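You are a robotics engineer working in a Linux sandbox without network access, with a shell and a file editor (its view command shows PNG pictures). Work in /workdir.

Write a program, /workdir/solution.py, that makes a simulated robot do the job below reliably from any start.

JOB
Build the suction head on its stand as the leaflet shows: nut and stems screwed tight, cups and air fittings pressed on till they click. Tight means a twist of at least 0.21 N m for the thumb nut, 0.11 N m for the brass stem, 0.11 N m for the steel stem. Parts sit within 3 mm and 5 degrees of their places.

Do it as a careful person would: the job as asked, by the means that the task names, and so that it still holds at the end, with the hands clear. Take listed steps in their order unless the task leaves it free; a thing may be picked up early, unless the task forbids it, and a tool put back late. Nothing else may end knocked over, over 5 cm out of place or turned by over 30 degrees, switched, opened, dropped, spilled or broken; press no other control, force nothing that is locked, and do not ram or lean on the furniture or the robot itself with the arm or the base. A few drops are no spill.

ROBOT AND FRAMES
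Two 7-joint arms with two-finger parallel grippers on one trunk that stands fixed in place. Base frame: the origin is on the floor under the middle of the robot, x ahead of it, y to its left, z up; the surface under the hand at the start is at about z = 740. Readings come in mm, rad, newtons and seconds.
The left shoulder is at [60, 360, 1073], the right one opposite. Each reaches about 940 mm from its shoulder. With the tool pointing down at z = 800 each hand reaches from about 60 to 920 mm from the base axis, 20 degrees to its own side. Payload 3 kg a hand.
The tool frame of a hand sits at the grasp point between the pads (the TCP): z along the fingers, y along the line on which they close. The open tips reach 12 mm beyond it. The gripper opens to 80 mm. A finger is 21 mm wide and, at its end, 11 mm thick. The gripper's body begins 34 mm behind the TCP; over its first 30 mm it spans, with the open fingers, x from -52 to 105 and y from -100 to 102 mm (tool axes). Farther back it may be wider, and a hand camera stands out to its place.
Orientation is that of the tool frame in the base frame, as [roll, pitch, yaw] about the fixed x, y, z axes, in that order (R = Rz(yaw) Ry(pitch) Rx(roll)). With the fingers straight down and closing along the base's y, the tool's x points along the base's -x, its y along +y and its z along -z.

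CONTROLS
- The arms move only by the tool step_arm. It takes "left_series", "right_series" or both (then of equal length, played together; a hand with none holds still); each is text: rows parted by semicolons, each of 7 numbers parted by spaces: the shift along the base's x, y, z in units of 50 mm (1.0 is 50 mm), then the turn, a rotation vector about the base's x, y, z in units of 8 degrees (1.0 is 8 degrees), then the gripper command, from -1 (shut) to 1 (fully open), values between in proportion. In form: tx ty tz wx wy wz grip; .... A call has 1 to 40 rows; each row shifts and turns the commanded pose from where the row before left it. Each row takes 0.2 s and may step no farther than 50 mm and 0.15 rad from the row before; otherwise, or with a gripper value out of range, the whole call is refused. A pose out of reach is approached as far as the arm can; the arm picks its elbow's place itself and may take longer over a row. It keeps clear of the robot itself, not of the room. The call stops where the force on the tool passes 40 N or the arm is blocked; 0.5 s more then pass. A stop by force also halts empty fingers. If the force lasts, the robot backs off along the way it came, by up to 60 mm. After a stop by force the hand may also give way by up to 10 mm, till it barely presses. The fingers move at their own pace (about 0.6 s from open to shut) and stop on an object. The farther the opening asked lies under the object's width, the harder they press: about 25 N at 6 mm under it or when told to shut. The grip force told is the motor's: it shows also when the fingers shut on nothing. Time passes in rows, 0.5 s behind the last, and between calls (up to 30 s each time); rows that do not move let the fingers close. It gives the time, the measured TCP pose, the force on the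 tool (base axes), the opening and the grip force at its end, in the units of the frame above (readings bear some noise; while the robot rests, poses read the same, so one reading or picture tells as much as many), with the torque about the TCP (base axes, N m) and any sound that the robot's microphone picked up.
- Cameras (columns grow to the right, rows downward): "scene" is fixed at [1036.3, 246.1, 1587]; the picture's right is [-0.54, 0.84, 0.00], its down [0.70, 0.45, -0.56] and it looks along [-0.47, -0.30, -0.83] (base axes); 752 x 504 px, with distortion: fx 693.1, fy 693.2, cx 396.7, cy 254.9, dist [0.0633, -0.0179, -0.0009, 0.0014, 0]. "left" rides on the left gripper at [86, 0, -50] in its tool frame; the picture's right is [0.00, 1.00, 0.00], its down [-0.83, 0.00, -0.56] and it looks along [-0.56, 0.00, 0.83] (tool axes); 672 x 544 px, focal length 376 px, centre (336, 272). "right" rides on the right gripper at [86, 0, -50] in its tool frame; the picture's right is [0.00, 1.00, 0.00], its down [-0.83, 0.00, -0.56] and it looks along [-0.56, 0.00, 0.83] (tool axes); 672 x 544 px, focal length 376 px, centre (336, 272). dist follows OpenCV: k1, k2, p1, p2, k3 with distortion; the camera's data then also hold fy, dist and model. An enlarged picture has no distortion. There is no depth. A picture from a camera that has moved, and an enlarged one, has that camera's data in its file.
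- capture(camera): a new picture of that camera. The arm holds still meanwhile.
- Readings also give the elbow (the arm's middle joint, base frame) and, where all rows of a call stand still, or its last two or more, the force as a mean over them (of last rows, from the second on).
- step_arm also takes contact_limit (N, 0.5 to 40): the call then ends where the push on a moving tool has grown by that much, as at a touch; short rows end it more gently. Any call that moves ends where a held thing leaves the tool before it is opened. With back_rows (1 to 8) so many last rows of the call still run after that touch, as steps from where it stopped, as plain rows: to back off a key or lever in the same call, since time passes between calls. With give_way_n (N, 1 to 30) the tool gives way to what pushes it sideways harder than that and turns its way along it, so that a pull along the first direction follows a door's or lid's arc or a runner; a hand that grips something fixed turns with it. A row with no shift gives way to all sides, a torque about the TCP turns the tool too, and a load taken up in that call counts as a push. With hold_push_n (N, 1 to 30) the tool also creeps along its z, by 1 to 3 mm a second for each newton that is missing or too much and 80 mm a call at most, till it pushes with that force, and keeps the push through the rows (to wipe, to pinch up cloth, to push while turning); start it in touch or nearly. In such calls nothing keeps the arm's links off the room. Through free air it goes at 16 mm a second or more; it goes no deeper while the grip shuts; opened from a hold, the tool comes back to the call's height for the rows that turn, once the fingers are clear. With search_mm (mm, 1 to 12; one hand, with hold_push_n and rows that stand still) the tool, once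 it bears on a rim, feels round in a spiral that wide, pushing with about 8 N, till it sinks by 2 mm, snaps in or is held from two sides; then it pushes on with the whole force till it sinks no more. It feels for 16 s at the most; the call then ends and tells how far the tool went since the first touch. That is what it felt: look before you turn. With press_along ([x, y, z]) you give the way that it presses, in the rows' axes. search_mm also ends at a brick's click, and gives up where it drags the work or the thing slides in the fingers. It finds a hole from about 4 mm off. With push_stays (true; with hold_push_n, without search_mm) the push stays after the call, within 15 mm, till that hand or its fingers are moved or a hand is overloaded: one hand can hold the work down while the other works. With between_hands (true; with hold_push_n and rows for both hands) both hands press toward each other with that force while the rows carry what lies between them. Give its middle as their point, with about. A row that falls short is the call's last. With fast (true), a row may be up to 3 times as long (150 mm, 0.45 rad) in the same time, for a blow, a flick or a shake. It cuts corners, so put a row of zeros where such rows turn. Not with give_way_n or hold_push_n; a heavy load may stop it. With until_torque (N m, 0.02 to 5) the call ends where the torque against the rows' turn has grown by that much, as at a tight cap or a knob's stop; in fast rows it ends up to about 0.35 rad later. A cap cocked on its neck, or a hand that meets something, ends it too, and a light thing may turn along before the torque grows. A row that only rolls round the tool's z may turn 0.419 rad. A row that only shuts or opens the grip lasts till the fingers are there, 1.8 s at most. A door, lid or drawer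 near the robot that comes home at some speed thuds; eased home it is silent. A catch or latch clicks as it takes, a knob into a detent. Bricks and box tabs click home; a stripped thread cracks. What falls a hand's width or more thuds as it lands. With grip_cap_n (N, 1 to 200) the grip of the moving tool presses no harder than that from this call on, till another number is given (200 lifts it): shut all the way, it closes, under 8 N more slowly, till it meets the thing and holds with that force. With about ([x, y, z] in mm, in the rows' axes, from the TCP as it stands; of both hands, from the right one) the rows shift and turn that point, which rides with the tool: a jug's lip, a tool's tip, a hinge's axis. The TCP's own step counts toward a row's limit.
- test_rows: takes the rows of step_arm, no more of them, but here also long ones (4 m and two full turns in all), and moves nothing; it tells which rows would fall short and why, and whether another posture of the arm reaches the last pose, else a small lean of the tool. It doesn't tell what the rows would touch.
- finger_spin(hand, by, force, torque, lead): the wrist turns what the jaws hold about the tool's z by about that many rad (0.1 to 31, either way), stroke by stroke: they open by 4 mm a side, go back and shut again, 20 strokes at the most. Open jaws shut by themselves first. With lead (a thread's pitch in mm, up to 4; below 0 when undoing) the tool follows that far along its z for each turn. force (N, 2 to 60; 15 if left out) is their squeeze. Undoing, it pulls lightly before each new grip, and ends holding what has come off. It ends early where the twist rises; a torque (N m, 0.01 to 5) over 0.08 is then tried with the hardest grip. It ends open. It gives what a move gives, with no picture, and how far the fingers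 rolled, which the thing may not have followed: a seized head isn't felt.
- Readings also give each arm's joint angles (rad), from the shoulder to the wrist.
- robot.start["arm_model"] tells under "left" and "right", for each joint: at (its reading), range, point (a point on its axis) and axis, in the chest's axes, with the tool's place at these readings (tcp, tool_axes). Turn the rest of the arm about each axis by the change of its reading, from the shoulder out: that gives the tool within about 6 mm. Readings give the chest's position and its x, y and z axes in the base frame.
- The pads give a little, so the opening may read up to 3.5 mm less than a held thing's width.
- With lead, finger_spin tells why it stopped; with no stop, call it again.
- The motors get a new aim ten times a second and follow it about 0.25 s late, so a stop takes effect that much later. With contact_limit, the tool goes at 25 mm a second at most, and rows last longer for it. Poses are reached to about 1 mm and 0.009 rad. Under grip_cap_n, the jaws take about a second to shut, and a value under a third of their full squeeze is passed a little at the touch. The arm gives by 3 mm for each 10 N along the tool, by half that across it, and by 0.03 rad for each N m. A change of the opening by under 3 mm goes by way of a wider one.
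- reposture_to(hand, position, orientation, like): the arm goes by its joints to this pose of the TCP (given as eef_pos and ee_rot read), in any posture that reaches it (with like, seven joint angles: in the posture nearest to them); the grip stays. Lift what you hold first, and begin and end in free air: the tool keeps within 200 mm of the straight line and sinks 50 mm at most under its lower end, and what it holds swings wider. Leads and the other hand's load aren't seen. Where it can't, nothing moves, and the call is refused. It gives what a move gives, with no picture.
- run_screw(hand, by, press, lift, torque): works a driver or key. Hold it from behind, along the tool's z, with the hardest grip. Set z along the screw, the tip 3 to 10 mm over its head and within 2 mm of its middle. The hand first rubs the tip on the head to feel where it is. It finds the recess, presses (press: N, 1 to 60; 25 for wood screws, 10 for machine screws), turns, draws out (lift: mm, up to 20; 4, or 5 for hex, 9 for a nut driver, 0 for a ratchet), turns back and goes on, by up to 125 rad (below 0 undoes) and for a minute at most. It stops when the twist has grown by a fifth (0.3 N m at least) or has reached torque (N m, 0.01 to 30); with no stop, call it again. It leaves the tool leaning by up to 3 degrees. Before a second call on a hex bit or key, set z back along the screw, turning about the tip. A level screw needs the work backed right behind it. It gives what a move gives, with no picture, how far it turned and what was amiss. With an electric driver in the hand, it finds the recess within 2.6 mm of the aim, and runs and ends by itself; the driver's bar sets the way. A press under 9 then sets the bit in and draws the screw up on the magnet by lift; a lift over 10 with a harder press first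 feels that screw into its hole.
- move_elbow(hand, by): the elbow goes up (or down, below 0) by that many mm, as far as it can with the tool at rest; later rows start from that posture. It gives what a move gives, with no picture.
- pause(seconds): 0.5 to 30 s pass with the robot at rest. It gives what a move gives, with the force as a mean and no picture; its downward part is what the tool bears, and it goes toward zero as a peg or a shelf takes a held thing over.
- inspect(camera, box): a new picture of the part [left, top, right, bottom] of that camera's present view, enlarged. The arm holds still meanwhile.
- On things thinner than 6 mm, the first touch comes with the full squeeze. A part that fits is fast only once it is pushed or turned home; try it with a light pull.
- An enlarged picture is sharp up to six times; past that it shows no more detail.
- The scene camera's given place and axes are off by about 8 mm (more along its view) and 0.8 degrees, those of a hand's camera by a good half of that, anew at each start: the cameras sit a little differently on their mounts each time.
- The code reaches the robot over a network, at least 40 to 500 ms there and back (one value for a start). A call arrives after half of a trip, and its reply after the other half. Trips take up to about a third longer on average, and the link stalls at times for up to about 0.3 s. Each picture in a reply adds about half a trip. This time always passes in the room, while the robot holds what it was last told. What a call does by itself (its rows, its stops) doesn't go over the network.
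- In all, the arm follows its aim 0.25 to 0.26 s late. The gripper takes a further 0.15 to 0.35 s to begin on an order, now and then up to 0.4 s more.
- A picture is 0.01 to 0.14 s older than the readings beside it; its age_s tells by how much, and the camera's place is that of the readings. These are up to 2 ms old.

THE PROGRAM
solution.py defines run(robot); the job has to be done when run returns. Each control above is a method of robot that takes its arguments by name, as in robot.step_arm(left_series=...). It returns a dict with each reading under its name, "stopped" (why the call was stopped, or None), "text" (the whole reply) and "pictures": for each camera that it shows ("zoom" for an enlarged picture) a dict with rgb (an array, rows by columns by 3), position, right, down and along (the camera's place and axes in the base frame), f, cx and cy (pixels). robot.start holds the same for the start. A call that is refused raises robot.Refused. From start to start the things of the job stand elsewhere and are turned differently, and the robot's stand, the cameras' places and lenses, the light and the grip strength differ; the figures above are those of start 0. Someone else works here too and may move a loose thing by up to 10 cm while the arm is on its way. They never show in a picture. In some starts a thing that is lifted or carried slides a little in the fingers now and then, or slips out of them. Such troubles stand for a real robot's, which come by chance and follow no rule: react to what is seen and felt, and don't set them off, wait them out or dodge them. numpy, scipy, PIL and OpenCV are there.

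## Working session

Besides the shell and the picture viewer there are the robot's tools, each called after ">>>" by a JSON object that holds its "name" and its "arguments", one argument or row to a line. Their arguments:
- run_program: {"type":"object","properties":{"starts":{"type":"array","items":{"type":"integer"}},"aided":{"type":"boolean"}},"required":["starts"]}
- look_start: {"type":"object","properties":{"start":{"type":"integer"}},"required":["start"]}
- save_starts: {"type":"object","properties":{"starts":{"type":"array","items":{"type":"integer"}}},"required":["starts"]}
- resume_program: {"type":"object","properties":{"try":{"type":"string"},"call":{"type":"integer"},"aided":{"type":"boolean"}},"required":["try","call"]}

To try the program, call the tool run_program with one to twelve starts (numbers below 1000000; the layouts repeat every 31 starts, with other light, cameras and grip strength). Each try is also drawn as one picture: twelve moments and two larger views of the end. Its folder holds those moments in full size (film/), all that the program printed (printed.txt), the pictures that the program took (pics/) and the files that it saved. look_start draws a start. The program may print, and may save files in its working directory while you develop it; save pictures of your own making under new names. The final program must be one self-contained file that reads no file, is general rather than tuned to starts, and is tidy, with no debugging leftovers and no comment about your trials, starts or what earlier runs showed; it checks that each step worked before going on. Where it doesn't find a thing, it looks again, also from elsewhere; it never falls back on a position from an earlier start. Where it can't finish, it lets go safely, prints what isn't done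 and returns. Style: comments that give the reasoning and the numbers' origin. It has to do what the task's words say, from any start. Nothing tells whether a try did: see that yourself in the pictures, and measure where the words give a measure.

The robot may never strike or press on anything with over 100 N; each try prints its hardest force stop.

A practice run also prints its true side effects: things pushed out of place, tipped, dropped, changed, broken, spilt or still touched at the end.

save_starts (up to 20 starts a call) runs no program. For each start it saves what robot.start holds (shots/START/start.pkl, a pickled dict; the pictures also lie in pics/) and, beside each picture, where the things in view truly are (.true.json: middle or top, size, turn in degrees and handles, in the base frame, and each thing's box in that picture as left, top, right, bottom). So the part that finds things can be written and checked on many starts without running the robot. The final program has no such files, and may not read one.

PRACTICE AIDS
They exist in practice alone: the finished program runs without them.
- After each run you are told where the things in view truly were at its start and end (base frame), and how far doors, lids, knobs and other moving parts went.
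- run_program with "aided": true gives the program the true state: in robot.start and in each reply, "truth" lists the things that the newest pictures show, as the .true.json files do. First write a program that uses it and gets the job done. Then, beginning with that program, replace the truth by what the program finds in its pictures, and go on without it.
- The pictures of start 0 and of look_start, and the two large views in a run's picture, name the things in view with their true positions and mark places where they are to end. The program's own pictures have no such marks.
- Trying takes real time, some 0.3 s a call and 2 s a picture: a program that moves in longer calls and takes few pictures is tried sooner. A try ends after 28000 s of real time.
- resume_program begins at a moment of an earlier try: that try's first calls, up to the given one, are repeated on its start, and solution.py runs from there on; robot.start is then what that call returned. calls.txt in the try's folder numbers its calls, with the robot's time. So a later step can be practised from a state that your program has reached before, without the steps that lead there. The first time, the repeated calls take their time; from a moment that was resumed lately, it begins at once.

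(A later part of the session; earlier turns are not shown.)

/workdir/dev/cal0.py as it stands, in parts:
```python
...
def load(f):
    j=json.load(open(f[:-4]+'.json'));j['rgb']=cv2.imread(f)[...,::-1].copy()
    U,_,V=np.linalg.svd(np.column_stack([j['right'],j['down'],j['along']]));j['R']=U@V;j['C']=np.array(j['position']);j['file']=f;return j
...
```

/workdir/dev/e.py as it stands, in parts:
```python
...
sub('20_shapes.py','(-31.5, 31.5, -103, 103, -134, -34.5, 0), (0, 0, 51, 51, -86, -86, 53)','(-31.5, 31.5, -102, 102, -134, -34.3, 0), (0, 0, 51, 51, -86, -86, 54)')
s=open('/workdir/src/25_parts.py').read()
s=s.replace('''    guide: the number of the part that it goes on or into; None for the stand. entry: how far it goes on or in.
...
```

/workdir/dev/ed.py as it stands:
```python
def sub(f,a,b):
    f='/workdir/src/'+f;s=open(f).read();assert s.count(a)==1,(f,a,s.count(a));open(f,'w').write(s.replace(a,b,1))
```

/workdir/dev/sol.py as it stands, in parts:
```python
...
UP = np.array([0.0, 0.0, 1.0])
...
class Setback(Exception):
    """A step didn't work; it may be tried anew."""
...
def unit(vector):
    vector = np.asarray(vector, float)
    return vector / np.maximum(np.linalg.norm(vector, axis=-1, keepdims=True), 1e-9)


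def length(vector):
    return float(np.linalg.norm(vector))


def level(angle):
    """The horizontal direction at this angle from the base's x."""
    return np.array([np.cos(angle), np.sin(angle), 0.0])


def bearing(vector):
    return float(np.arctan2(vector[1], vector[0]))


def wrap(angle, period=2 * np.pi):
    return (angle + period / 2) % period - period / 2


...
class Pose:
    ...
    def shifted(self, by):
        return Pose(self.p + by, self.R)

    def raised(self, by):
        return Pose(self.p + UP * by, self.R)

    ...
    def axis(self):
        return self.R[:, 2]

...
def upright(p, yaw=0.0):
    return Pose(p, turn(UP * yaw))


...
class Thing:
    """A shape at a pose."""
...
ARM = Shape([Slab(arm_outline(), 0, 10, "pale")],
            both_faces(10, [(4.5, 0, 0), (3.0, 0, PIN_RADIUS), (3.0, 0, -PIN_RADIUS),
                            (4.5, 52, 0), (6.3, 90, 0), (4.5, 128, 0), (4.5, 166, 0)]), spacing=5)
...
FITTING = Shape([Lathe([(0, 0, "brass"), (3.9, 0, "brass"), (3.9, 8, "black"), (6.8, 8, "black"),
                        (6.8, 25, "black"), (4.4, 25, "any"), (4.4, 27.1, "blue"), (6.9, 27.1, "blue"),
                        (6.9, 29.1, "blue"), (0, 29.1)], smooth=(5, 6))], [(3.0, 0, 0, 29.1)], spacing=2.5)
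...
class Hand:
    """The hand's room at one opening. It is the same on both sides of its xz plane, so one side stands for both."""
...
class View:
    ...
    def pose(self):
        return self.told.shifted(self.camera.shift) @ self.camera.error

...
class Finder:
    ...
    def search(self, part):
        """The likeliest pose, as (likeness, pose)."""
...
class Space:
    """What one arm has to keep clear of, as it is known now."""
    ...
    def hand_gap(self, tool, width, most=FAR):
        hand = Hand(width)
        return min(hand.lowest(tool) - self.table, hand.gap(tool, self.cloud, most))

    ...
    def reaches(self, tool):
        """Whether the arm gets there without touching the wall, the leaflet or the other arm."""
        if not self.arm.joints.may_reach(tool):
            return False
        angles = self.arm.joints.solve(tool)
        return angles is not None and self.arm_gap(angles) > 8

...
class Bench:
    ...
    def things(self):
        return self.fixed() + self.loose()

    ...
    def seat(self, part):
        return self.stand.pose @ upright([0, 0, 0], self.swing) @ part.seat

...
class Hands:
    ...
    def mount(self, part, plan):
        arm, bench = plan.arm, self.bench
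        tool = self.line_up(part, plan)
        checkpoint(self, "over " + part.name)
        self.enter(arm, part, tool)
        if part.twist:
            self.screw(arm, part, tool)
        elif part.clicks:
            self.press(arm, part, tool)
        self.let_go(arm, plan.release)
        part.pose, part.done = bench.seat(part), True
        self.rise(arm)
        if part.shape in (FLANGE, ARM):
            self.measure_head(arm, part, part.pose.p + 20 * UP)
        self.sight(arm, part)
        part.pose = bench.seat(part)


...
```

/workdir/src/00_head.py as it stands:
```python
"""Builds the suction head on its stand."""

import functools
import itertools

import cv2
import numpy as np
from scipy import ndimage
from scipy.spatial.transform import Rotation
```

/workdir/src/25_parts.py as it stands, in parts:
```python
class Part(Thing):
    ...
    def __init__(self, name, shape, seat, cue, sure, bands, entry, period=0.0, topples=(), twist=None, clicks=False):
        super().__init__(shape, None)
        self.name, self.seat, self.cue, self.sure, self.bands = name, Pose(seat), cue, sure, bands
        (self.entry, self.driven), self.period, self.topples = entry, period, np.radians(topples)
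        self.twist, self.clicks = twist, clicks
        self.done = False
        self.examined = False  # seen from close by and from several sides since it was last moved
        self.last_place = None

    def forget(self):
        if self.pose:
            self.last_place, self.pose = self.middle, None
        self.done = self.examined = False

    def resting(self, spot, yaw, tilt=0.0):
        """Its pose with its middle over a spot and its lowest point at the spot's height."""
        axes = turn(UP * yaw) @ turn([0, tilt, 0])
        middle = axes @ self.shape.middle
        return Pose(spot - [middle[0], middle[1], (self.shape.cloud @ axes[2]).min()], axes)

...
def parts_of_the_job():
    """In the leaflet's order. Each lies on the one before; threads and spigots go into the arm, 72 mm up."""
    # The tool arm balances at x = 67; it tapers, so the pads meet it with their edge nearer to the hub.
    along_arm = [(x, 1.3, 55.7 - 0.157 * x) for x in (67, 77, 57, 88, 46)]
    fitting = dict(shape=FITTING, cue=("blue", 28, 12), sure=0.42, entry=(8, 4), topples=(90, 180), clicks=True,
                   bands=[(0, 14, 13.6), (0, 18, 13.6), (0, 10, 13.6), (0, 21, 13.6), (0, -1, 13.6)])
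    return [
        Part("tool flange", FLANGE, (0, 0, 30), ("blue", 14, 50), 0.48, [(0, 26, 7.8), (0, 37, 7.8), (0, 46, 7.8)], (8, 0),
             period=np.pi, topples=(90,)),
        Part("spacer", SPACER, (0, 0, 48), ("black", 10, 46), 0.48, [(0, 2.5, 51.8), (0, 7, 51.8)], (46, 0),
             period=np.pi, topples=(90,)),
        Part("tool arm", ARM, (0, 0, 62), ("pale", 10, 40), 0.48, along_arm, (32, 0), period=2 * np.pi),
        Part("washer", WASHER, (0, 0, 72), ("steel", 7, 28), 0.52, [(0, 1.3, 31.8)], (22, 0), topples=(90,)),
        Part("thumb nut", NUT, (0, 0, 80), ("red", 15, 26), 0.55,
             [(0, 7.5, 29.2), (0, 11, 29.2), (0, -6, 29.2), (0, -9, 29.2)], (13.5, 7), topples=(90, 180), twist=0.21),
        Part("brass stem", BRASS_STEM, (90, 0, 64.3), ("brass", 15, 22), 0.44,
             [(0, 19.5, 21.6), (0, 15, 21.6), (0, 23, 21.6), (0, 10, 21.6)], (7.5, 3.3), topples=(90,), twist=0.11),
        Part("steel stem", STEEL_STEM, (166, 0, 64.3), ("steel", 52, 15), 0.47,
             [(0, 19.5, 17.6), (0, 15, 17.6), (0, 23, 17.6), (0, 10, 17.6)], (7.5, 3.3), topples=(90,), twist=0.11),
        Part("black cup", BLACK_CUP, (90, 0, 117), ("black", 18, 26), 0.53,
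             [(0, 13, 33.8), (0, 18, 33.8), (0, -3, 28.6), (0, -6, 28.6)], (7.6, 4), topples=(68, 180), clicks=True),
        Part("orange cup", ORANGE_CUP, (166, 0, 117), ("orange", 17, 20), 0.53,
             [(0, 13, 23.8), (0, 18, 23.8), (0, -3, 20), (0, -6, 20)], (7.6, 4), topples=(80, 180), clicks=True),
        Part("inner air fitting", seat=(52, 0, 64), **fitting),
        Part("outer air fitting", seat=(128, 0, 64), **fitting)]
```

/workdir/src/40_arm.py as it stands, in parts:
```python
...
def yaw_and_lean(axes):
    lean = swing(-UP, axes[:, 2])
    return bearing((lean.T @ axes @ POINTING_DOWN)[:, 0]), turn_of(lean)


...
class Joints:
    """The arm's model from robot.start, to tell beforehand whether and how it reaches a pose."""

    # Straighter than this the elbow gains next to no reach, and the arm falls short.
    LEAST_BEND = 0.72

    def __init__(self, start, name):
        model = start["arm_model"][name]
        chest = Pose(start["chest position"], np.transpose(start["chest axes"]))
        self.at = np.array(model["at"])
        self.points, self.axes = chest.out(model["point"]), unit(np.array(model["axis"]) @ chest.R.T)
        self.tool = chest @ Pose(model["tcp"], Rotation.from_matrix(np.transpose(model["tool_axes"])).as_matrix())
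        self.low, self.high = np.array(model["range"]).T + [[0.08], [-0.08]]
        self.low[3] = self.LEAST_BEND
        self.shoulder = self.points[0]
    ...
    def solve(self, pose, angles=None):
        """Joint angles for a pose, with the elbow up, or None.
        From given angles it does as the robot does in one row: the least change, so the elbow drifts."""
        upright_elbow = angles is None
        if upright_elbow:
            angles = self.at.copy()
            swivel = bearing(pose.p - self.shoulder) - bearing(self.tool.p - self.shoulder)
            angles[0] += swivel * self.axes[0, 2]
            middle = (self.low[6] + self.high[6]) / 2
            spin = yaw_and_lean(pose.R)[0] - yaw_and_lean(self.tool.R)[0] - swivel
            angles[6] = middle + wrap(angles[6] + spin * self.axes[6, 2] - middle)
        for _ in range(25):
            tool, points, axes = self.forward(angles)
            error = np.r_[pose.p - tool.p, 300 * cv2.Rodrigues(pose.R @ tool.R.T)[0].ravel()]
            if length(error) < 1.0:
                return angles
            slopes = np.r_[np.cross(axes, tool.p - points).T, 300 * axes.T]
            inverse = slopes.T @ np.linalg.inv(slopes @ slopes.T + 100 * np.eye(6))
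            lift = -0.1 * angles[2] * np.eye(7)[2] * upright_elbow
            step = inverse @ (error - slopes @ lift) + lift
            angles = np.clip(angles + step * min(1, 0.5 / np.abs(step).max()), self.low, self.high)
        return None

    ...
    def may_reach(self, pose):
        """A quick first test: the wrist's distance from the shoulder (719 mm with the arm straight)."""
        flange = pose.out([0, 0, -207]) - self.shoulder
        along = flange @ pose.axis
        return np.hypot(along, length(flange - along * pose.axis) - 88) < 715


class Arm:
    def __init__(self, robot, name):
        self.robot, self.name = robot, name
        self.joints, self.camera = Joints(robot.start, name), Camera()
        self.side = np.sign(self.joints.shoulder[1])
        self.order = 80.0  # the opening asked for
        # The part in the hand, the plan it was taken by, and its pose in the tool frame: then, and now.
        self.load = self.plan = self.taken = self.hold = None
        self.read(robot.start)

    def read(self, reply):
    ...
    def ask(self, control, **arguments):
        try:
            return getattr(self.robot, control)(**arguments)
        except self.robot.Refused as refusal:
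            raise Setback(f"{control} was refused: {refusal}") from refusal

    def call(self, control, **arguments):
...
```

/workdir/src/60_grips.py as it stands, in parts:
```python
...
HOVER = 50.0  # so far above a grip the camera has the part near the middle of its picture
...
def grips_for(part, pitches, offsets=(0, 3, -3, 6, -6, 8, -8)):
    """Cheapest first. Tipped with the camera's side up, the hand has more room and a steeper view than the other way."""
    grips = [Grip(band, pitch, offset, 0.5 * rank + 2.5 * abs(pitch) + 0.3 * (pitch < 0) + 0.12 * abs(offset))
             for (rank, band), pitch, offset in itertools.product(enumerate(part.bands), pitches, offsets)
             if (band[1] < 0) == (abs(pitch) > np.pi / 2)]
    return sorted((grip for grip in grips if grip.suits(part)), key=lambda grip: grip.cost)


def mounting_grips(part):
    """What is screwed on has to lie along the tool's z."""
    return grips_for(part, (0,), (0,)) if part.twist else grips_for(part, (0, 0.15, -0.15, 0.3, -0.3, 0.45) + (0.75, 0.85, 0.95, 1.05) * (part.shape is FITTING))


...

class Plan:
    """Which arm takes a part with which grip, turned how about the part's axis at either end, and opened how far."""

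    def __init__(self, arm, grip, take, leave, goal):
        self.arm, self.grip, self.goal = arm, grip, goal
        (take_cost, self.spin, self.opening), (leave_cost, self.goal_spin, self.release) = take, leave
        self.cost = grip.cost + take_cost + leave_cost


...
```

```bash
cd /workdir && cat src/30_vision.py src/35_search.py src/36_fixtures.py; cat dev/harness.py dev/off.py dev/plan2.py dev/r.sh dev/lg.sh dev/tx.sh build.sh
```

```text
# ---------------------------------------------------------------------------
# Vision: models are laid over the pictures and moved till their edges meet those seen.
# ---------------------------------------------------------------------------

class Camera:
    """What is learnt about one camera: how it really sits on its mount, and its colour cast."""

    def __init__(self):
        self.error, self.cast, self.known = Pose(), None, False
        self.shift, self.shifts = np.zeros(3), []

    def compare(self, told, expected):
        """The place told with a picture lies up to 1 mm, always the same way, from where the tool's reading puts it."""
        if not self.known:
            self.shifts.append(expected - told)
            self.shift = np.mean(self.shifts, axis=0)


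class View:
    """One picture and the place it was taken from."""

    def __init__(self, picture, camera, screens=()):
        u, _, v = np.linalg.svd(np.column_stack([picture[key] for key in ("right", "down", "along")]))
        self.told = Pose(picture["position"], u @ v)
        self.camera, self.screens = camera, list(screens)
        self.f = float(picture["f"])
        self.centre = np.array([picture["cx"], picture["cy"]], float) - 0.5
        self.rgb = cv2.GaussianBlur(picture["rgb"].astype(np.float32), (0, 0), 0.8)
        self.size = np.array(self.rgb.shape[1::-1])
        self.sketches = {}

    @property
    def pose(self):
        return self.told.shifted(self.camera.shift) @ self.camera.error

    @property
    def tool(self):
        return self.told.shifted(self.camera.shift) @ LENS.inverse()

    def pixels(self, points):
        local = self.pose.into(points)
        return local[..., :2] / np.maximum(local[..., 2:], 1e-3) * self.f + self.centre

    def holds(self, pixels, margin=2):
        return ((pixels >= margin) & (pixels <= self.size - 1 - margin)).all(-1)

    def scale(self, point):
        """Pixels to the mm at a point."""
        return self.f / max(self.pose.into(point)[2], 1.0)

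    def outline(self, thing, others=(), screened=True):
        """The thing's edge points that this view should show, their pixels, and the edges' normals there."""
        eye = self.pose.p
        points, tangents = thing.shape.edges(thing.pose.into(eye))
        points, tangents = thing.pose.out(points), tangents @ thing.pose.R.T
        pixels = self.pixels(points)
        keep = self.holds(pixels)
        keep[keep] = in_sight(points[keep], eye, [thing, *others, *self.screens * screened])
        return points[keep], pixels[keep], self.normals(points[keep], tangents[keep])

    def normals(self, points, tangents):
        return unit(self.pixels(points + 0.2 * tangents) - self.pixels(points))[:, ::-1] * [1, -1]


def mosaic(tiles):
    """One picture from two rows of two. The exposure differs between pictures, so it is matched at the seams."""
    def below(upper, lower):
        return np.concatenate([upper, lower * np.median((upper[-1] + 1) / (lower[0] + 1))])

    rows = [below(*(tile["rgb"].swapaxes(0, 1).astype(np.float32) for tile in row)).swapaxes(0, 1) for row in tiles]
    return dict(tiles[0][0], rgb=np.ascontiguousarray(below(*rows)))


def sample(image, pixels):
    """An image's values at a 2-d array of pixel positions."""
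    return cv2.remap(image, pixels.astype(np.float32), None, cv2.INTER_LINEAR, borderMode=cv2.BORDER_REPLICATE)


def edge_offsets(view, pixels, normals, reach):
    """How far along each normal (pixels) the nearest clear edge lies, and how clear it is (0 to 1)."""
    steps = np.arange(-np.ceil(reach) - 2, np.ceil(reach) + 2.1)
    lines = pixels[:, None] + normals[:, None] * steps[:, None]
    along = (normals[:, ::-1] * [1, -1])[:, None]
    profile = sum(sample(view.rgb, lines + along * side) for side in (-2, -1, 0, 1, 2)) / 5
    slope = np.linalg.norm(profile[:, 2:] - profile[:, :-2], axis=2)
    # Contrast counts against the brightness round it, so that black on dark grey is an edge too.
    contrast = slope / (profile[:, 1:-1].mean(2) + 30)
    clear = contrast / (contrast + 0.1)
    peaks = (slope[:, 1:-1] >= slope[:, :-2]) & (slope[:, 1:-1] >= slope[:, 2:])
    best = (peaks * clear[:, 1:-1] * np.exp(-0.7 * (steps[2:-2] / reach) ** 2)).argmax(1) + 1
    rows = np.arange(len(best))
    a, b, c = slope[rows, best - 1], slope[rows, best], slope[rows, best + 1]
    fraction = np.clip(0.5 * (a - c) / np.minimum(a - 2 * b + c, -1e-6), -0.5, 0.5)
    return steps[1:-1][best] + fraction, np.where(peaks[rows, best - 1] & (b > 3), clear[rows, best], 0)


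def fit(thing, views, freedom, reaches=(2.0, 1.2, 0.8, 0.5, 0.4), others=(), cameras=(), axes=np.eye(3)):
    """Moves a thing (and corrects the cameras named) till its edges lie on the pictures' edges.

    freedom: how far the thing may plausibly be off, as mm along and rad about the axes.
    reaches: how far (mm) an edge is looked for, round by round.
    Returns the share of its edges that were found in the pictures."""
    first, count, share = thing.pose, 6 + 6 * len(cameras), 0.0
    pivot = thing.shape.middle
    # A hand camera's mount is off by about 5 mm and 0.5 degrees (task sheet).
    stiffness = np.diag(1 / np.maximum(np.r_[freedom, ([6.0] * 3 + [0.012] * 3) * len(cameras)], 1e-4) ** 2)
    stiffness[:6, :6] = np.kron(np.eye(2), axes) @ stiffness[:6, :6] @ np.kron(np.eye(2), axes).T
    for reach in reaches:
        rows, gaps, weights, widths, total = [], [], [], [], 0
        for view in views:
            points, pixels, normals = view.outline(thing, others)
            if len(points) < 6:
                continue
            scale, pose = view.scale(thing.middle), view.pose
            width = max(reach * scale, 2.0)
            offsets, clear = edge_offsets(view, pixels, normals, width)
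            local = pose.into(points)
            slope = np.c_[normals, -(normals * local[:, :2]).sum(1) / local[:, 2]] * (view.f / local[:, 2:])
            outer = slope @ pose.R.T
            row = np.zeros((len(points), count))
            row[:, :6] = np.c_[outer, np.cross(points - thing.middle, outer)]
            if view.camera in cameras:
                k = 6 + 6 * cameras.index(view.camera)
                row[:, k:k + 6] = np.c_[-slope, np.cross(slope, local)]
            # Neighbouring edge points err together, so each counts as good to 0.4 mm plus a pixel only.
            rows.append(row)
            gaps.append(offsets)
            weights.append(clear / (0.4 * scale + 1) ** 2)
            widths.append(np.full(len(points), width))
            total += len(points)
        if not rows:
            return 0.0
        rows, gaps, weights, widths = map(np.concatenate, (rows, gaps, weights, widths))
        drift = np.concatenate([thing.middle - first.out(pivot), turn_of(thing.pose.R @ first.R.T)]
                               + [np.r_[camera.error.p, turn_of(camera.error.R)] for camera in cameras])
        step = np.zeros(count)
        for tightness in (1.0, 1.5, 2.0, 2.5):
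            trust = weights / (1 + (tightness * (gaps - rows @ step) / widths) ** 2) ** 2
            step = np.linalg.solve((rows.T * trust) @ rows + stiffness,
                                   (rows.T * trust) @ gaps - stiffness @ drift)
        thing.pose = thing.pose.turned(step[3:6], thing.middle).shifted(step[:3])
        for k, camera in enumerate(cameras, 1):
            camera.error = camera.error @ Pose(step[6 * k:6 * k + 3], turn(step[6 * k + 3:6 * k + 6]))
        share = float(((weights > 0) & (np.abs(gaps - rows @ step) < 0.75 * widths)).sum() / total)
    return share


def ramp(value, zero, one):
    return np.clip((value - zero) / (one - zero), 0, 1)


def mat_colour(rgb):
    """The mat's colour in a picture, or None if little of it shows. It is the one large green area."""
    a, b = np.log((rgb[..., 0] + 4) / (rgb[..., 1] + 4)), np.log((rgb[..., 2] + 4) / (rgb[..., 1] + 4))
    green = (a + b < -0.27) & (a < -0.05) & (b < 0.08) & (a > -0.55) & (rgb[..., 1] > 40)
    return np.median(rgb[green], axis=0) if green.mean() > 0.05 else None


class Sketch:
    """A picture made smaller and turned into evidence, from 0 to 1, for edges and for colours."""

    WAYS = 8

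    def __init__(self, view, shrink):
        self.shrink = shrink
        rgb = cv2.resize(view.rgb, None, fx=1 / shrink, fy=1 / shrink, interpolation=cv2.INTER_AREA)
        self.size = np.array(rgb.shape[1::-1])
        light = cv2.blur(rgb.mean(2), (3, 3))[..., None] + 30
        dx, dy = (cv2.Sobel(rgb, cv2.CV_32F, *order) / (4 * light) for order in ((1, 0), (0, 1)))
        slopes = np.array([np.linalg.norm(dx * np.cos(a) + dy * np.sin(a), axis=2)
                           for a in np.arange(self.WAYS) * np.pi / self.WAYS], np.float32)
        slopes /= slopes + 0.12
        # An edge that crosses the model's edge speaks against it.
        self.edges = (slopes - 0.6 * np.roll(slopes, self.WAYS // 2, 0)).astype(np.float16)
        self.busy = slopes.max(0)
        # Beside white, the mat has 0.78 of the red and 0.915 of the blue: that undoes the colour cast.
        plain = (rgb / view.camera.cast * [0.78, 1, 0.915] + 0.05).astype(np.float32)
        a, b = np.log(plain[..., 0] / plain[..., 1]), np.log(plain[..., 2] / plain[..., 1])
        light, yellowness = plain.mean(2), -b / np.maximum(a, 0.05)
        neutral = ramp(a, -0.19, -0.1) * ramp(a, 0.3, 0.18) * ramp(np.abs(b), 0.35, 0.22)
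        self.colours = {
            "mat": ramp(a, -0.1, -0.17) * ramp(b, 0.1, 0.02) * ramp(b, -0.35, -0.25),
            "blue": ramp(b - a, 0.4, 0.65) * ramp(b, 0.05, 0.2),
            "red": ramp(a, 0.2, 0.45) * ramp(yellowness, 0.4, 0.2),
            "orange": ramp(a, 0.15, 0.3) * ramp(yellowness, 0.12, 0.3) * ramp(yellowness, 2.2, 1.5),
            "brass": ramp(b, -0.25, -0.45) * ramp(yellowness, 1.4, 2.2),
            "black": np.maximum(neutral * ramp(light, 0.85, 0.5), ramp(light, 0.36, 0.24) * ramp(a, 0.4, 0.2)),
            "slate": neutral * ramp(light, 1.3, 1.0) * ramp(light, 0.25, 0.4),
            "steel": neutral * ramp(light, 0.1, 0.3),
            "grey": neutral * ramp(light, 0.65, 0.9),
            "pale": neutral * ramp(light, 0.8, 1.1)}
        self.colours = {name: (255 * evidence).astype(np.uint8) for name, evidence in self.colours.items()}
        self.open = np.ones(rgb.shape[:2], np.uint8)
        for screen in view.screens:
            hull = cv2.convexHull((view.pixels(screen.cloud) / shrink).astype(np.int32))
            cv2.fillConvexPoly(self.open, hull, 0)

    def colour(self, name):
        return self.colours[name] / np.float32(255)

    def cells(self, pixels, moves=0):
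        """Row and column of full-size pixels."""
        cells = ((pixels.astype(np.float32) + 0.5 + moves) / self.shrink).astype(np.int32)
        return np.clip(cells[..., 1], 0, self.size[1] - 1), np.clip(cells[..., 0], 0, self.size[0] - 1)


def sketch(view, point, step):
    """The view's sketch in which a pixel is about two thirds of a search step (mm) at the point."""
    grade = max(0, round(2 * np.log2(view.scale(point) * step / 1.5)))
    if grade not in view.sketches:
        view.sketches[grade] = Sketch(view, 2 ** (grade / 2))
    return view.sketches[grade]


def likeness(thing, shifts, views, step, others=(), past_fingers=False):
    """How much the views look like the thing, shifted by each of the shifts: 0 to about 0.8.
    Views in which a finger covers the place are left out, unless it is looked for between the fingers."""
    total, count = np.zeros(len(shifts)), np.zeros(len(shifts))
    for view in views:
        spots, eye = view.pixels(thing.middle + shifts), view.pose.p
        seen = view.holds(spots, min(8, thing.shape.radius) * view.scale(thing.middle))
        drawn = sketch(view, thing.middle, step)
        if not past_fingers:
            seen &= drawn.open[drawn.cells(spots)] > 0
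        if not seen.any():
            continue
        moves = (spots[seen] - view.pixels(thing.middle))[:, None].astype(np.float32)
        points, tangents, faces, colours = thing.shape.look(thing.pose.into(eye))
        points, tangents, faces = thing.pose.out(points), tangents @ thing.pose.R.T, thing.pose.out(faces)
        covers = [*others, *view.screens * past_fingers]
        edge, face = (in_sight(some, eye, covers) & view.holds(view.pixels(some)) for some in (points, faces))
        face &= colours != "any"
        if edge.sum() < 10:
            continue
        normals = view.normals(points[edge], tangents[edge])
        ways = np.round(np.arctan2(normals[:, 1], normals[:, 0]) * Sketch.WAYS / np.pi).astype(int) % Sketch.WAYS
        edges = drawn.edges[(ways, *drawn.cells(view.pixels(points[edge]), moves))].mean(1, dtype=np.float32)
        paint = sum(drawn.colours[colour][drawn.cells(view.pixels(faces[face & (colours == colour)]), moves)].sum(1)
                    for colour in set(colours[face])) / max(255 * face.sum(), 1)
        # Edges alone are everywhere, so they count in full only where the colour is right too.
        weight = min(1, 0.1 + 1.5 * edge.mean())
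        total[seen] += weight * (np.maximum(edges, 0) * (0.3 + 0.7 * paint) + 0.2 * paint)
        count[seen] += weight
    return total / (count + 0.2)


def square(reach, step):
    """Level shifts on a grid."""
    line = np.arange(-round(reach / step), round(reach / step) + 1) * step
    return np.array([(x, y, 0.0) for x in line for y in line])


def best_match(shape, poses, shifts, views, step, others=(), past_fingers=False):
    """The best of all poses with all shifts, as (likeness, pose)."""
    best = (-1.0, None)
    for pose in poses:
        scores = likeness(Thing(shape, pose), shifts, views, step, others, past_fingers)
        if scores.max() > best[0]:
            best = (float(scores.max()), pose.shifted(shifts[scores.argmax()]))
    return best


class Chart:
    """The bench from above, on a grid that covers all that the hands can reach."""

    CELL = 2.0
    X, Y = np.arange(200, 1060, CELL), np.arange(-620, 620, CELL)
    GRID = np.stack(np.meshgrid(X, Y, [0.0], indexing="ij"), -1)[:, :, 0]

    @classmethod
    def layers(cls, views, colour, height):
        """For each view, the evidence for a colour at that height; masked where the view doesn't show the place."""
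        layers = []
        for view in views:
            drawn = sketch(view, view.pose.out([0, 0, view.pose.p[2] - height]), 2.5)
            lens = np.array([[view.f, 0, view.centre[0]], [0, view.f, view.centre[1]], [0, 0, drawn.shrink]])
            corner = view.pose.into([cls.X[0], cls.Y[0], height])
            mapping = lens @ np.column_stack([view.pose.R[1] * cls.CELL, view.pose.R[0] * cls.CELL, corner])
            shown, evidence = (cv2.warpPerspective(image, mapping, (len(cls.Y), len(cls.X)),
                                                   flags=cv2.INTER_LINEAR | cv2.WARP_INVERSE_MAP)
                               for image in (drawn.open, drawn.colour(colour)))
            layers.append(np.ma.masked_array(evidence, shown == 0))
        return np.ma.array(layers)

    @classmethod
    def colour(cls, views, colour, height):
        """What lies at that height shows in every view; a thing at another height in some only."""
        layers = cls.layers(views, colour, height)
        return (layers.mean(0) + layers.min(0)).filled(0) / 2

    @classmethod
    def peaks(cls, chart, size, least, most):
        """The middles of patches of about that size that stand out from their surroundings, best first."""
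        smooth = np.subtract(*(share * cv2.GaussianBlur(chart.astype(np.float32), (0, 0), spread * size / cls.CELL)
                               for share, spread in ((1, 0.3), (0.7, 0.8))))
        tops = np.argwhere((smooth >= ndimage.maximum_filter(smooth, max(3, round(size / cls.CELL)))) & (smooth > least))
        tops = tops[np.argsort(-smooth[tuple(tops.T)])]
        spots = []
        for top in tops:
            if len(spots) < most and all(length(cls.GRID[tuple(top)] - spot) > size / 2 for spot in spots):
                spots.append(cls.GRID[tuple(top)])
        return spots

    @classmethod
    def cells(cls, points):
        cells = np.round((points[..., :2] - [cls.X[0], cls.Y[0]]) / cls.CELL).astype(int)
        return np.clip(cells[..., 0], 0, len(cls.X) - 1), np.clip(cells[..., 1], 0, len(cls.Y) - 1)


def mat_outline(views, table):
    """Chart of the distance (mm) inside the mat's edge; below 0 outside it. The mat is convex."""
    mat = ndimage.binary_opening(Chart.layers(views, "mat", table).max(0).filled(0) > 0.6, iterations=3)
    labels, _ = ndimage.label(mat)
    cells = np.argwhere(np.bincount(labels[mat]).argmax() == labels)
    inside = cv2.fillConvexPoly(np.zeros(mat.shape, np.uint8), cv2.convexHull(cells[:, ::-1].astype(np.int32)), 1)
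    return (ndimage.distance_transform_edt(inside) - ndimage.distance_transform_edt(1 - inside)) * Chart.CELL


def best_yaw(chart, spot, points, yaws):
    """The yaw at which a shape's points, set at the spot, cover most of what the chart shows."""
    return max(yaws, key=lambda yaw: chart[Chart.cells(upright(spot, yaw).out(points))].mean())


def find_stand(views, table):
    """The stand is known by its orange seat, 64 mm across; the dark plate gives its yaw."""
    plate, best = Chart.colour(views, "slate", table + 10), (0.15, None)
    for spot in Chart.peaks(Chart.colour(views, "orange", table + SEAT_TOP), 60, 0.1, 3):
        yaw = best_yaw(plate, spot, STAND.points[STAND.colours == "slate"], np.radians(np.arange(0, 360, 3)))
        poses = [upright(spot + UP * table, yaw + more) for more in np.radians([-4, 0, 4])]
        best = max(best, best_match(STAND, poses, square(20, 4), views, 5), key=lambda match: match[0])
    return Thing(STAND, best[1]) if best[1] else None


def find_leaflet(views, stand):
    """The pose, facing the stand, at which the board is pale just inside its edge and not just outside."""
    def frame(border):
        corners = [(-210 - border, -border, 0), (210 + border, -border, 0),
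                   (210 + border, 297 + border, 0), (-210 - border, 297 + border, 0)]
        points = np.concatenate([segment(a, b, 36)[0] for a, b in zip(corners, corners[1:] + corners[:1])])
        return LEAFLET.solids[0].pose.out(points)

    points = np.concatenate([frame(-14), frame(-70), frame(14)])
    signs = np.r_[np.ones(len(points) - len(frame(14))), -np.ones(len(frame(14)))]
    spots = Chart.GRID[::10, ::10].reshape(-1, 3) + UP * stand.pose.p[2]
    papers = []
    for view in views:
        drawn = sketch(view, stand.middle, 8)
        paper = cv2.blur(drawn.colour("pale"), (3, 3)) * (0.4 + 2 * cv2.blur(drawn.busy, (15, 15)))
        papers.append((view, drawn, (paper - 0.4 * drawn.colour("mat") - 0.3) * drawn.open))
    best = (0.0, None)
    for yaw in np.radians(np.arange(0, 360, 6)):
        facing = spots[unit(stand.middle - spots) @ level(yaw - np.pi / 2) > 0.6]
        scores = np.zeros(len(facing))
        for view, drawn, paper in papers:
            pixels = view.pixels(facing[:, None] + upright([0, 0, 0], yaw).out(points))
            scores += (paper[drawn.cells(pixels)] * view.holds(pixels)) @ signs
        if len(scores) and scores.max() > best[0]:
            best = (scores.max(), upright(facing[scores.argmax()], yaw))
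    return Thing(LEAFLET, best[1]) if best[1] else None



import pickle,time,os,glob
np.set_printoptions(precision=2,suppress=True,linewidth=200)
LOG=open('log.txt','w',buffering=1)
def note(*w):
    LOG.write(f'[{Spy.calls} t={Spy.t:.0f} cpu={time.process_time():.0f}] '+' '.join(f'{x:.3f}' if isinstance(x,(float,np.floating)) else str(x) for x in w).replace('np.float64','').replace('array','')+'\n')
class Spy:
    calls=0;t=0;truth=None
    def __init__(s,r,start=None): s.r=r;s.start=start or r.start;s.Refused=r.Refused;s.all=open('texts.txt','w',buffering=1)
    def __getattr__(s,n):
        def f(**k):
            r=getattr(s.r,n)(**k);Spy.calls+=1;Spy.t=r.get('time_s',Spy.t)
            if 'truth' in r: Spy.truth=r['truth']
            s.all.write(f'#{Spy.calls} {n} '+str({a:(b if len(str(b))<90 else str(b)[:60]+'...x%d'%(str(b).count(';')+1)) for a,b in k.items()})+'\n'+(r['text'] if 'pictures' not in r or not r['pictures'] else '')+'\n')
            for l in r['text'].split('\n'):
                if l.startswith(('sound','heard','hardest','microph')) or 'leant' in l or 'thud' in l or 'crack' in l: note('  >>',l) if l!=getattr(Spy,'last',0) else 0;Spy.last=l
            return r
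        return f
def P2(p): return p and (p.p,p.R)
def P1(p): return p and Pose(*p)
def checkpoint(job,label):
    b=job.bench
    d=dict(start=b.arms[0].robot.start,calls=Spy.calls,table=b.table,swing=b.swing,fix=[P2(t.pose) for t in(b.stand,b.tray,b.leaflet)],mat=b.mat.astype('f2'),bare=np.packbits(b.bare),parts=[(P2(p.pose),p.done,p.examined,p.last_place) for p in b.parts],
      arms=[(P2(a.camera.error),a.camera.cast,a.camera.shift,a.order,a.load and b.parts.index(a.load),P2(a.hold),P2(a.taken),a.camera.known,a is b.working,P2(a.pose),a.angles,a.width,
      a.plan and ({k:(P2(v) if isinstance(v,Pose) else v) for k,v in vars(a.plan.grip).items()},a.plan.spin,a.plan.opening,a.plan.goal_spin,a.plan.release,P2(a.plan.goal))) for a in b.arms])
    d['start']={k:({c:{x:(np.zeros(y.shape,'u1')[:,:,:0] if x=='rgb' else y) for x,y in q.items()} for c,q in v.items()} if k=='pictures' else v) for k,v in d['start'].items()}
    pickle.dump(d,open(f'state_{Spy.calls}.pkl','wb'));note('CHECKPOINT',label)
def restore(robot,path,offline=False):
    d=pickle.load(open(path,'rb'));Spy.calls=d['calls']
    job=Job(Spy(robot,d['start']));b=job.bench;b.table=d['table'];b.swing=d.get('swing',0.);b.mat=d['mat'].astype('f4');b.bare=np.unpackbits(d['bare'])[:b.mat.size].reshape(b.mat.shape)>0
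    b.stand,b.tray,b.leaflet=[Thing(s,P1(p)) for s,p in zip((STAND,TRAY,LEAFLET),d['fix'])]
    for p,(q,p.done,p.examined,p.last_place) in zip(b.parts,d['parts']): p.pose=P1(q)
    for a,(e,a.camera.cast,a.camera.shift,a.order,load,hold,taken,a.camera.known,w,pose,a.angles,a.width,pl) in zip(b.arms,d['arms']):
        a.camera.error=P1(e);a.load=None if load is None else b.parts[load];a.hold=P1(hold);a.taken=P1(taken);a.pose=P1(pose)
        if pl:
            g=Grip.__new__(Grip);g.__dict__.update(pl[0]);g.local=P1(g.local);a.plan=Plan(a,g,(0,pl[1],pl[2]),(0,pl[3],pl[4]),P1(pl[5]))
        if w: b.working=a
    if not offline:
        r=robot.start if 'left_eef_pos' in robot.start else b.arms[0].robot.pause(seconds=.5)
        for a in b.arms: a.read(r)
    return job
real_run=run
def run(robot):
    import traceback
    try: real_run(Spy(robot))
    except Exception: note('CRASH',traceback.format_exc());print('CRASH',traceback.format_exc()[-300:])
from util import *
import os,sol
os.chdir('/tmp');exec(open('/workdir/dev/harness.py').read(),vars(sol));os.chdir('/workdir')
sol.note=lambda *w:print(*[f'{x:.3f}' if isinstance(x,(float,np.floating)) else x for x in w]);sol.checkpoint=lambda *a:None
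np.set_printoptions(precision=2,suppress=True,linewidth=200)
class Rb:
    Refused=Exception
def offline(path):
    r=Rb();r.start=pickle.load(open(path,'rb'))['start'];os.chdir('/tmp');j=sol.restore(r,'/workdir/'+path,True);os.chdir('/workdir');return j
# dry run of the decisions on true layouts
from off import *
from t6 import truth_of,setup
def job_for(run):
    s=int(run.split('start')[1]);r=Rb();r.start=pickle.load(open(f'shots/{s%31}/start.pkl','rb'))
    j=Job(r);b=j.bench;V,known,b.table=setup(run);b.stand,b.tray,b.leaflet=known;b.mat=mat_outline(V,b.table);b.arms[0].camera.known=True
    f='dev/cache_parts_'+os.path.basename(run)+'.pkl'
    if os.path.exists(f):
        for p,q in zip(b.parts,pickle.load(open(f,'rb'))): p.pose=q
    n=sol.note;sol.note=lambda *w:0;b.survey(V,b.workplace());sol.note=n;pickle.dump([p.pose for p in b.parts],open(f,'wb'))
    return j
def dry(j):
    b=j.bench;H=j.hands
    def take(part,plan): b.working=plan.arm;plan.arm.camera.known=True;return True
    def put(part,plan): part.pose=plan.goal@upright([0,0,0],plan.goal_spin-plan.spin)
    def mount(part,plan): part.pose=b.seat(part);part.done=True
    def ex(part): part.examined=True
    def seek(part): print('SEEK',part.name);part.pose=b.seat(part);part.done=True
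    H.take,H.put_down,H.mount,H.rise,b.examine,b.seek=take,put,mount,lambda *a:0,ex,seek
    t=time.time();j.assemble();print(f'{time.time()-t:.1f}s')
if __name__=='__main__':
  for run in sys.argv[1:]:
    print(run);dry(job_for(run))
#!/bin/bash
# r.sh script [args]: runs a dev script with a time limit
cd /workdir; OMP_NUM_THREADS=1 OPENBLAS_NUM_THREADS=1 PYTHONPATH=$PYTHONPATH:dev timeout -s INT ${T:-90} python3 -u "$@" 2>&1 | tail -${N:-40} | cut -c1-${W:-200}
#!/bin/bash
# lg.sh run [pattern]
grep '^\[' /workdir/runs/$1/log.txt | grep -v CHECKP | grep -E "${2:-.}" | sed -E 's/ cpu=[0-9]+//; s/ +/ /g' | cut -c1-${W:-170}
#!/bin/bash
# tx.sh run from to [side]
python3 - "$@" <<'P'
import sys,re
run,a,b=sys.argv[1],int(sys.argv[2]),int(sys.argv[3])
for blk in ('\n'+open(f'/workdir/runs/{run}/texts.txt').read()).split('\n#')[1:]:
    L=blk.strip().split('\n');n=int(L[0].split()[0])
    if a<=n<=b:
        side='right' if 'right' in L[0] else 'left';o='left' if side=='right' else 'right'
        print('#'+re.sub(r"'\w+_series': '([^']*)'",lambda m:'rows '+(m.group(1).split('...')[-1] if '...' in m.group(1) else m.group(1).replace('0.00000','0')),L[0]),' | '.join(l.replace(side+'_','').replace('; the commanded pose','~').split('~')[0] for l in L[1:] if not l.startswith((o+'_','chest',o+' joints',side+' joints')) and not any(k in l for k in('elbow:','joint angles','_moment:' if len(sys.argv)<5 else 'zz'))))
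P
#!/bin/bash
# usage: build.sh [extra dev files]
cd /workdir; cat src/*.py > dev/sol.py; cat dev/sol.py "$@" > solution.py
```

```bash
cd /workdir && cat dev/ed.py dev/x6.py && cp -r src /workdir/dev/src_ctx4 && python3 - <<'P'
import re
s=open('src/60_grips.py').read()
head=s[:s.index('class Plan:')]
head=head.replace('''    return grips_for(part, (0,), (0,)) if part.twist else grips_for(part, (0, 0.15, -0.15, 0.3, -0.3, 0.45) + (0.75, 0.85, 0.95, 1.05) * (part.shape is FITTING))
''','''    if part.twist:
        return grips_for(part, (0,), (0,))
    return grips_for(part, (0, 0.15, -0.15, 0.3, -0.3, 0.45) + (0.85, 0.95, 1.05) * (part.shape is FITTING))
''').replace('''    """What is screwed on has to lie along the tool's z."""''','''    """What is screwed on has to lie along the tool's z. Between the cups only a hand tipped far over has room."""''')
body='''# The hand at one end of a plan: turned by spin about the part's axis, and opened so far. The way is the shift
# from there to free air: it goes up, and then perhaps out to the side.
Stance = collections.namedtuple("Stance", "cost spin opening way")


class Plan:
    """Which arm takes a part with which grip, and how it stands at the part and at the goal."""

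    def __init__(self, arm, grip, take, leave, goal):
        self.arm, self.grip, self.take, self.leave, self.goal = arm, grip, take, leave, goal
        self.cost = grip.cost + take.cost + leave.cost

    def turned(self, pose):
        """The part's pose at a goal: it is turned about its axis by what the two stances differ."""
        return pose @ upright([0, 0, 0], self.leave.spin - self.take.spin)


def shifts_along(way):
    """The gap to what a part stands on is left aside by counting from 4 mm up."""
    up, out = way * UP, way * [1, 1, 0]
    return [UP * height for height in (4, 15, 28) if height < way[2]] \\
        + [up + out * share for share in ((0, 0.15, 0.3, 0.6, 1) if out.any() else (0,))]


class Planner:
    SPINS = np.arange(24) * np.pi / 12

    def __init__(self, bench, part, things=None):
        self.bench, self.part = bench, part
        self.things = [thing for thing in things or bench.things() if thing is not part]
        self.spaces, self.rooms = {}, {}

    def spins(self, pose):
        """The tool arm is gripped across; a part that doesn't stand is gripped with the closing line level."""
        if self.part.shape is ARM:
            return [0.0, np.pi]
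        if abs(np.sin(pose.tilt)) < 0.25:
            return self.SPINS
        spin = bearing(pose.R[2])
        return [spin, spin + np.pi]

    def space(self, arm, pose):
        if (arm, pose) not in self.spaces:
            self.spaces[arm, pose] = Space(self.bench, arm, self.things, pose.p)
        return self.spaces[arm, pose]

    def ways(self, tool):
        """With their prices: straight up; or, for a hand tipped by over 45 degrees, just off the seat and then back."""
        yield 0.0, UP * max(HOVER, self.part.entry + 15)
        if tool.axis[2] > -0.7:
            yield 1.0, UP * (self.part.entry + 4) - 70 * unit(tool.axis * [1, 1, 0])

    def room(self, space, grip, pose, spin):
        """The stance with the most room for the hand and the part on their way; None where there is none."""
        if (grip, pose, spin) not in self.rooms:
            tool, cloud, found = grip.tool(pose, spin), pose.out(self.part.shape.cloud), []
            for play, price in ((4, 1.5), (7, 0.6), (14, 0)):
                opening = grip.width + play
                if space.hand_gap(tool, opening, 2) < 1.0:
                    break
                for toll, way in self.ways(tool):
                    shifts = shifts_along(way)
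                    gap = min(space.hand_gap(tool.shifted(shift), opening, 6) for shift in shifts)
                    own = min(Hand(opening).gap(tool.shifted(shift), cloud, 3.5) for shift in [0 * UP] + shifts[:3])
                    if gap > 1.2 and own > 1.5 and all(Thing(self.part.shape, pose.shifted(shift)).gap(space.cloud) > -1
                                                       for shift in shifts if shift[2] > self.part.entry + 3):
                        found.append(Stance(price + toll + 0.4 * max(0, 5 - min(gap, own + 2)), spin, opening, way))
                        break
            self.rooms[grip, pose, spin] = min(found, key=lambda stance: stance.cost, default=None)
        return self.rooms[grip, pose, spin]

    def best_stance(self, arm, grip, pose, spins):
        """The best way for this arm to have the part there; None if there is none."""
        choices, best = [], None
        for spin in spins:
            tool = grip.tool(pose, spin)
            tried = any(length(tool.p - bad.p) < 12 and abs(tool.R[:, 1] @ bad.R[:, 1]) > 0.9 and tool.axis @ bad.axis > 0.98
                        for bad in self.bench.blocked)
            if tool.axis[2] < -0.3 and arm.joints.may_reach(tool) and not tried:
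                # The middle of the wrist's range lies 0.78 rad to the inside of the arm's direction.
                aside = wrap(yaw_and_lean(tool.R)[0] - bearing(tool.p - arm.joints.shoulder) + 0.78 * arm.side)
                choices.append((0.06 * aside ** 2 + 0.5 * (1 + tool.axis[2]), spin, tool))
        for cost, spin, tool in sorted(choices, key=lambda choice: choice[0]):
            space = self.space(arm, pose)
            stance = None if best and cost >= best.cost - 0.05 else self.room(space, grip, pose, spin)
            if stance and (not best or cost + stance.cost < best.cost) \\
                    and space.reaches(tool) and space.reaches(tool.shifted(stance.way).raised(30)):
                best = stance._replace(cost=cost + stance.cost)
        return best

    def can_hold(self, grips, pose, dearest=np.inf):
        stances = (self.best_stance(arm, grip, pose, self.spins(pose)) for grip in grips for arm in self.bench.arms)
        return any(stance and stance.cost < dearest for stance in stances)

    def leave(self, arm, grip, spin, goals, dearest=np.inf):
        """The cheapest of the goals for a part held like that, as (stance, goal); None if there is none."""
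        best = None
        for cost, goal in goals:
            if cost < dearest - 0.2:
                # With holes to line up, the turn at the goal follows from the turn at the start.
                spins = spin + np.arange(0, 6.2, self.part.period) if self.part.period else self.spins(goal)
                stance = self.best_stance(arm, grip, goal, spins)
                if stance and cost + stance.cost < dearest:
                    dearest = cost + stance.cost
                    best = (stance._replace(cost=dearest), goal)
        return best

    def plan(self, grips, goals, start=None):
        """The cheapest plan to bring the part to one of the goals, given as (cost, pose); None if there is none."""
        start, best, least = start or self.part.pose, None, min([cost for cost, _ in goals], default=0)
        for grip, arm in itertools.product(grips, self.bench.arms):
            toll = self.bench.toll(arm)
            spare = best.cost - grip.cost - toll if best else np.inf
            # A single goal is the seat. There is least room there, so it is tried first.
            if spare < least + 0.3 or len(goals) == 1 and not self.part.period and not self.leave(arm, grip, 0, goals, spare):
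                continue
            for spins in [[spin] for spin in self.spins(start)] if self.part.period else [self.spins(start)]:
                take = spare > least + 0.3 and self.best_stance(arm, grip, start, spins)
                leave = take and self.leave(arm, grip, take.spin, goals, spare - take.cost)
                if leave:
                    best = Plan(arm, grip, take._replace(cost=take.cost + toll), *leave)
                    spare = best.cost - grip.cost - toll
        return best


'''
open('src/60_grips.py','w').write(head+body)
P
python3 - <<'P'
import sys;sys.path.insert(0,'/workdir/dev')
from ed import sub
import os;os.chdir('/workdir')
sub('src/00_head.py','import functools\n','import collections\nimport functools\n')
sub('src/25_parts.py','entry=(8, 4)','entry=(8, 1.5)')
sub('src/25_parts.py','''        self.done = False
        self.examined = False  # seen from close by and from several sides since it was last moved
        self.last_place = None
''','''        self.done = False
        self.clicked = False  # heard since it was last lifted
        self.examined = False  # seen from close by and from several sides since it was last moved
        self.last_place = None
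        self.misses = []  # places where it was expected, but not seen
''')
sub('src/25_parts.py','''    def resting(self''','''    def miss(self):
        self.misses.append(self.middle)
        self.forget()

    def resting(self''')
sub('src/40_arm.py','''    # Straighter than this the elbow gains next to no reach, and the arm falls short.
    LEAST_BEND = 0.72
''','''    # Straighter than this the elbow gains next to no reach, and the arm falls short.
    # A pose is only chosen with some bend to spare, as the elbow may have drifted on the way there.
    LEAST_BEND, SPARE_BEND = 0.6, 0.12
''')
sub('src/40_arm.py','''        upright_elbow = angles is None
''','''        upright_elbow = angles is None
        low = self.low + self.SPARE_BEND * np.eye(7)[3] * upright_elbow
''')
sub('src/40_arm.py','np.abs(step).max()), self.low, self.high)','np.abs(step).max()), low, self.high)')
sub('src/40_arm.py','''        self.load = self.plan = self.taken = self.hold = None
''','''        self.load = self.plan = self.taken = self.hold = None
        self.hover = None  # while the hand is among things: the place in free air that it came from
''')
sub('src/40_arm.py','''            return getattr(self.robot, control)(**arguments)
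        except self.robot.Refused as refusal:
            raise Setback(f"{control} was refused: {refusal}") from refusal
''','''            reply = getattr(self.robot, control)(**arguments)
        except self.robot.Refused as refusal:
            raise Setback(f"{control} was refused: {refusal}") from refusal
        if self.load and re.search(r"heard:.*(snap|click)", reply["text"]):
            self.load.clicked = True
        return reply
''')
sub('src/00_head.py','import itertools\n','import itertools\nimport re\n')
P
grep -h "heard" runs/0[12]*/texts.txt | sort | uniq -c | sort -rn | head
```

```text
def sub(f,a,b):
    f='/workdir/src/'+f;s=open(f).read();assert s.count(a)==1,(f,a,s.count(a));open(f,'w').write(s.replace(a,b,1))

def run(robot):
    import traceback
    job=restore(robot,'/workdir/runs/017_start3/state_364.pkl');b=job.bench;b.swung(0)
    real=job.advance
    def adv(part):
        if part is b.parts[10]: raise KeyError
        real(part)
    job.advance=adv
    try: job.assemble()
    except Exception: note('CRASH',traceback.format_exc()[-200:])
      4 heard: snap
      2 heard: thudTraceback (most recent call last):
  File "<stdin>", line 4, in <module>
  File "/workdir/dev/ed.py", line 2, in sub
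    f='/workdir/src/'+f;s=open(f).read();assert s.count(a)==1,(f,a,s.count(a));open(f,'w').write(s.replace(a,b,1))
                          ~~~~^^^
FileNotFoundError: [Errno 2] No such file or directory: '/workdir/src/src/00_head.py'
```

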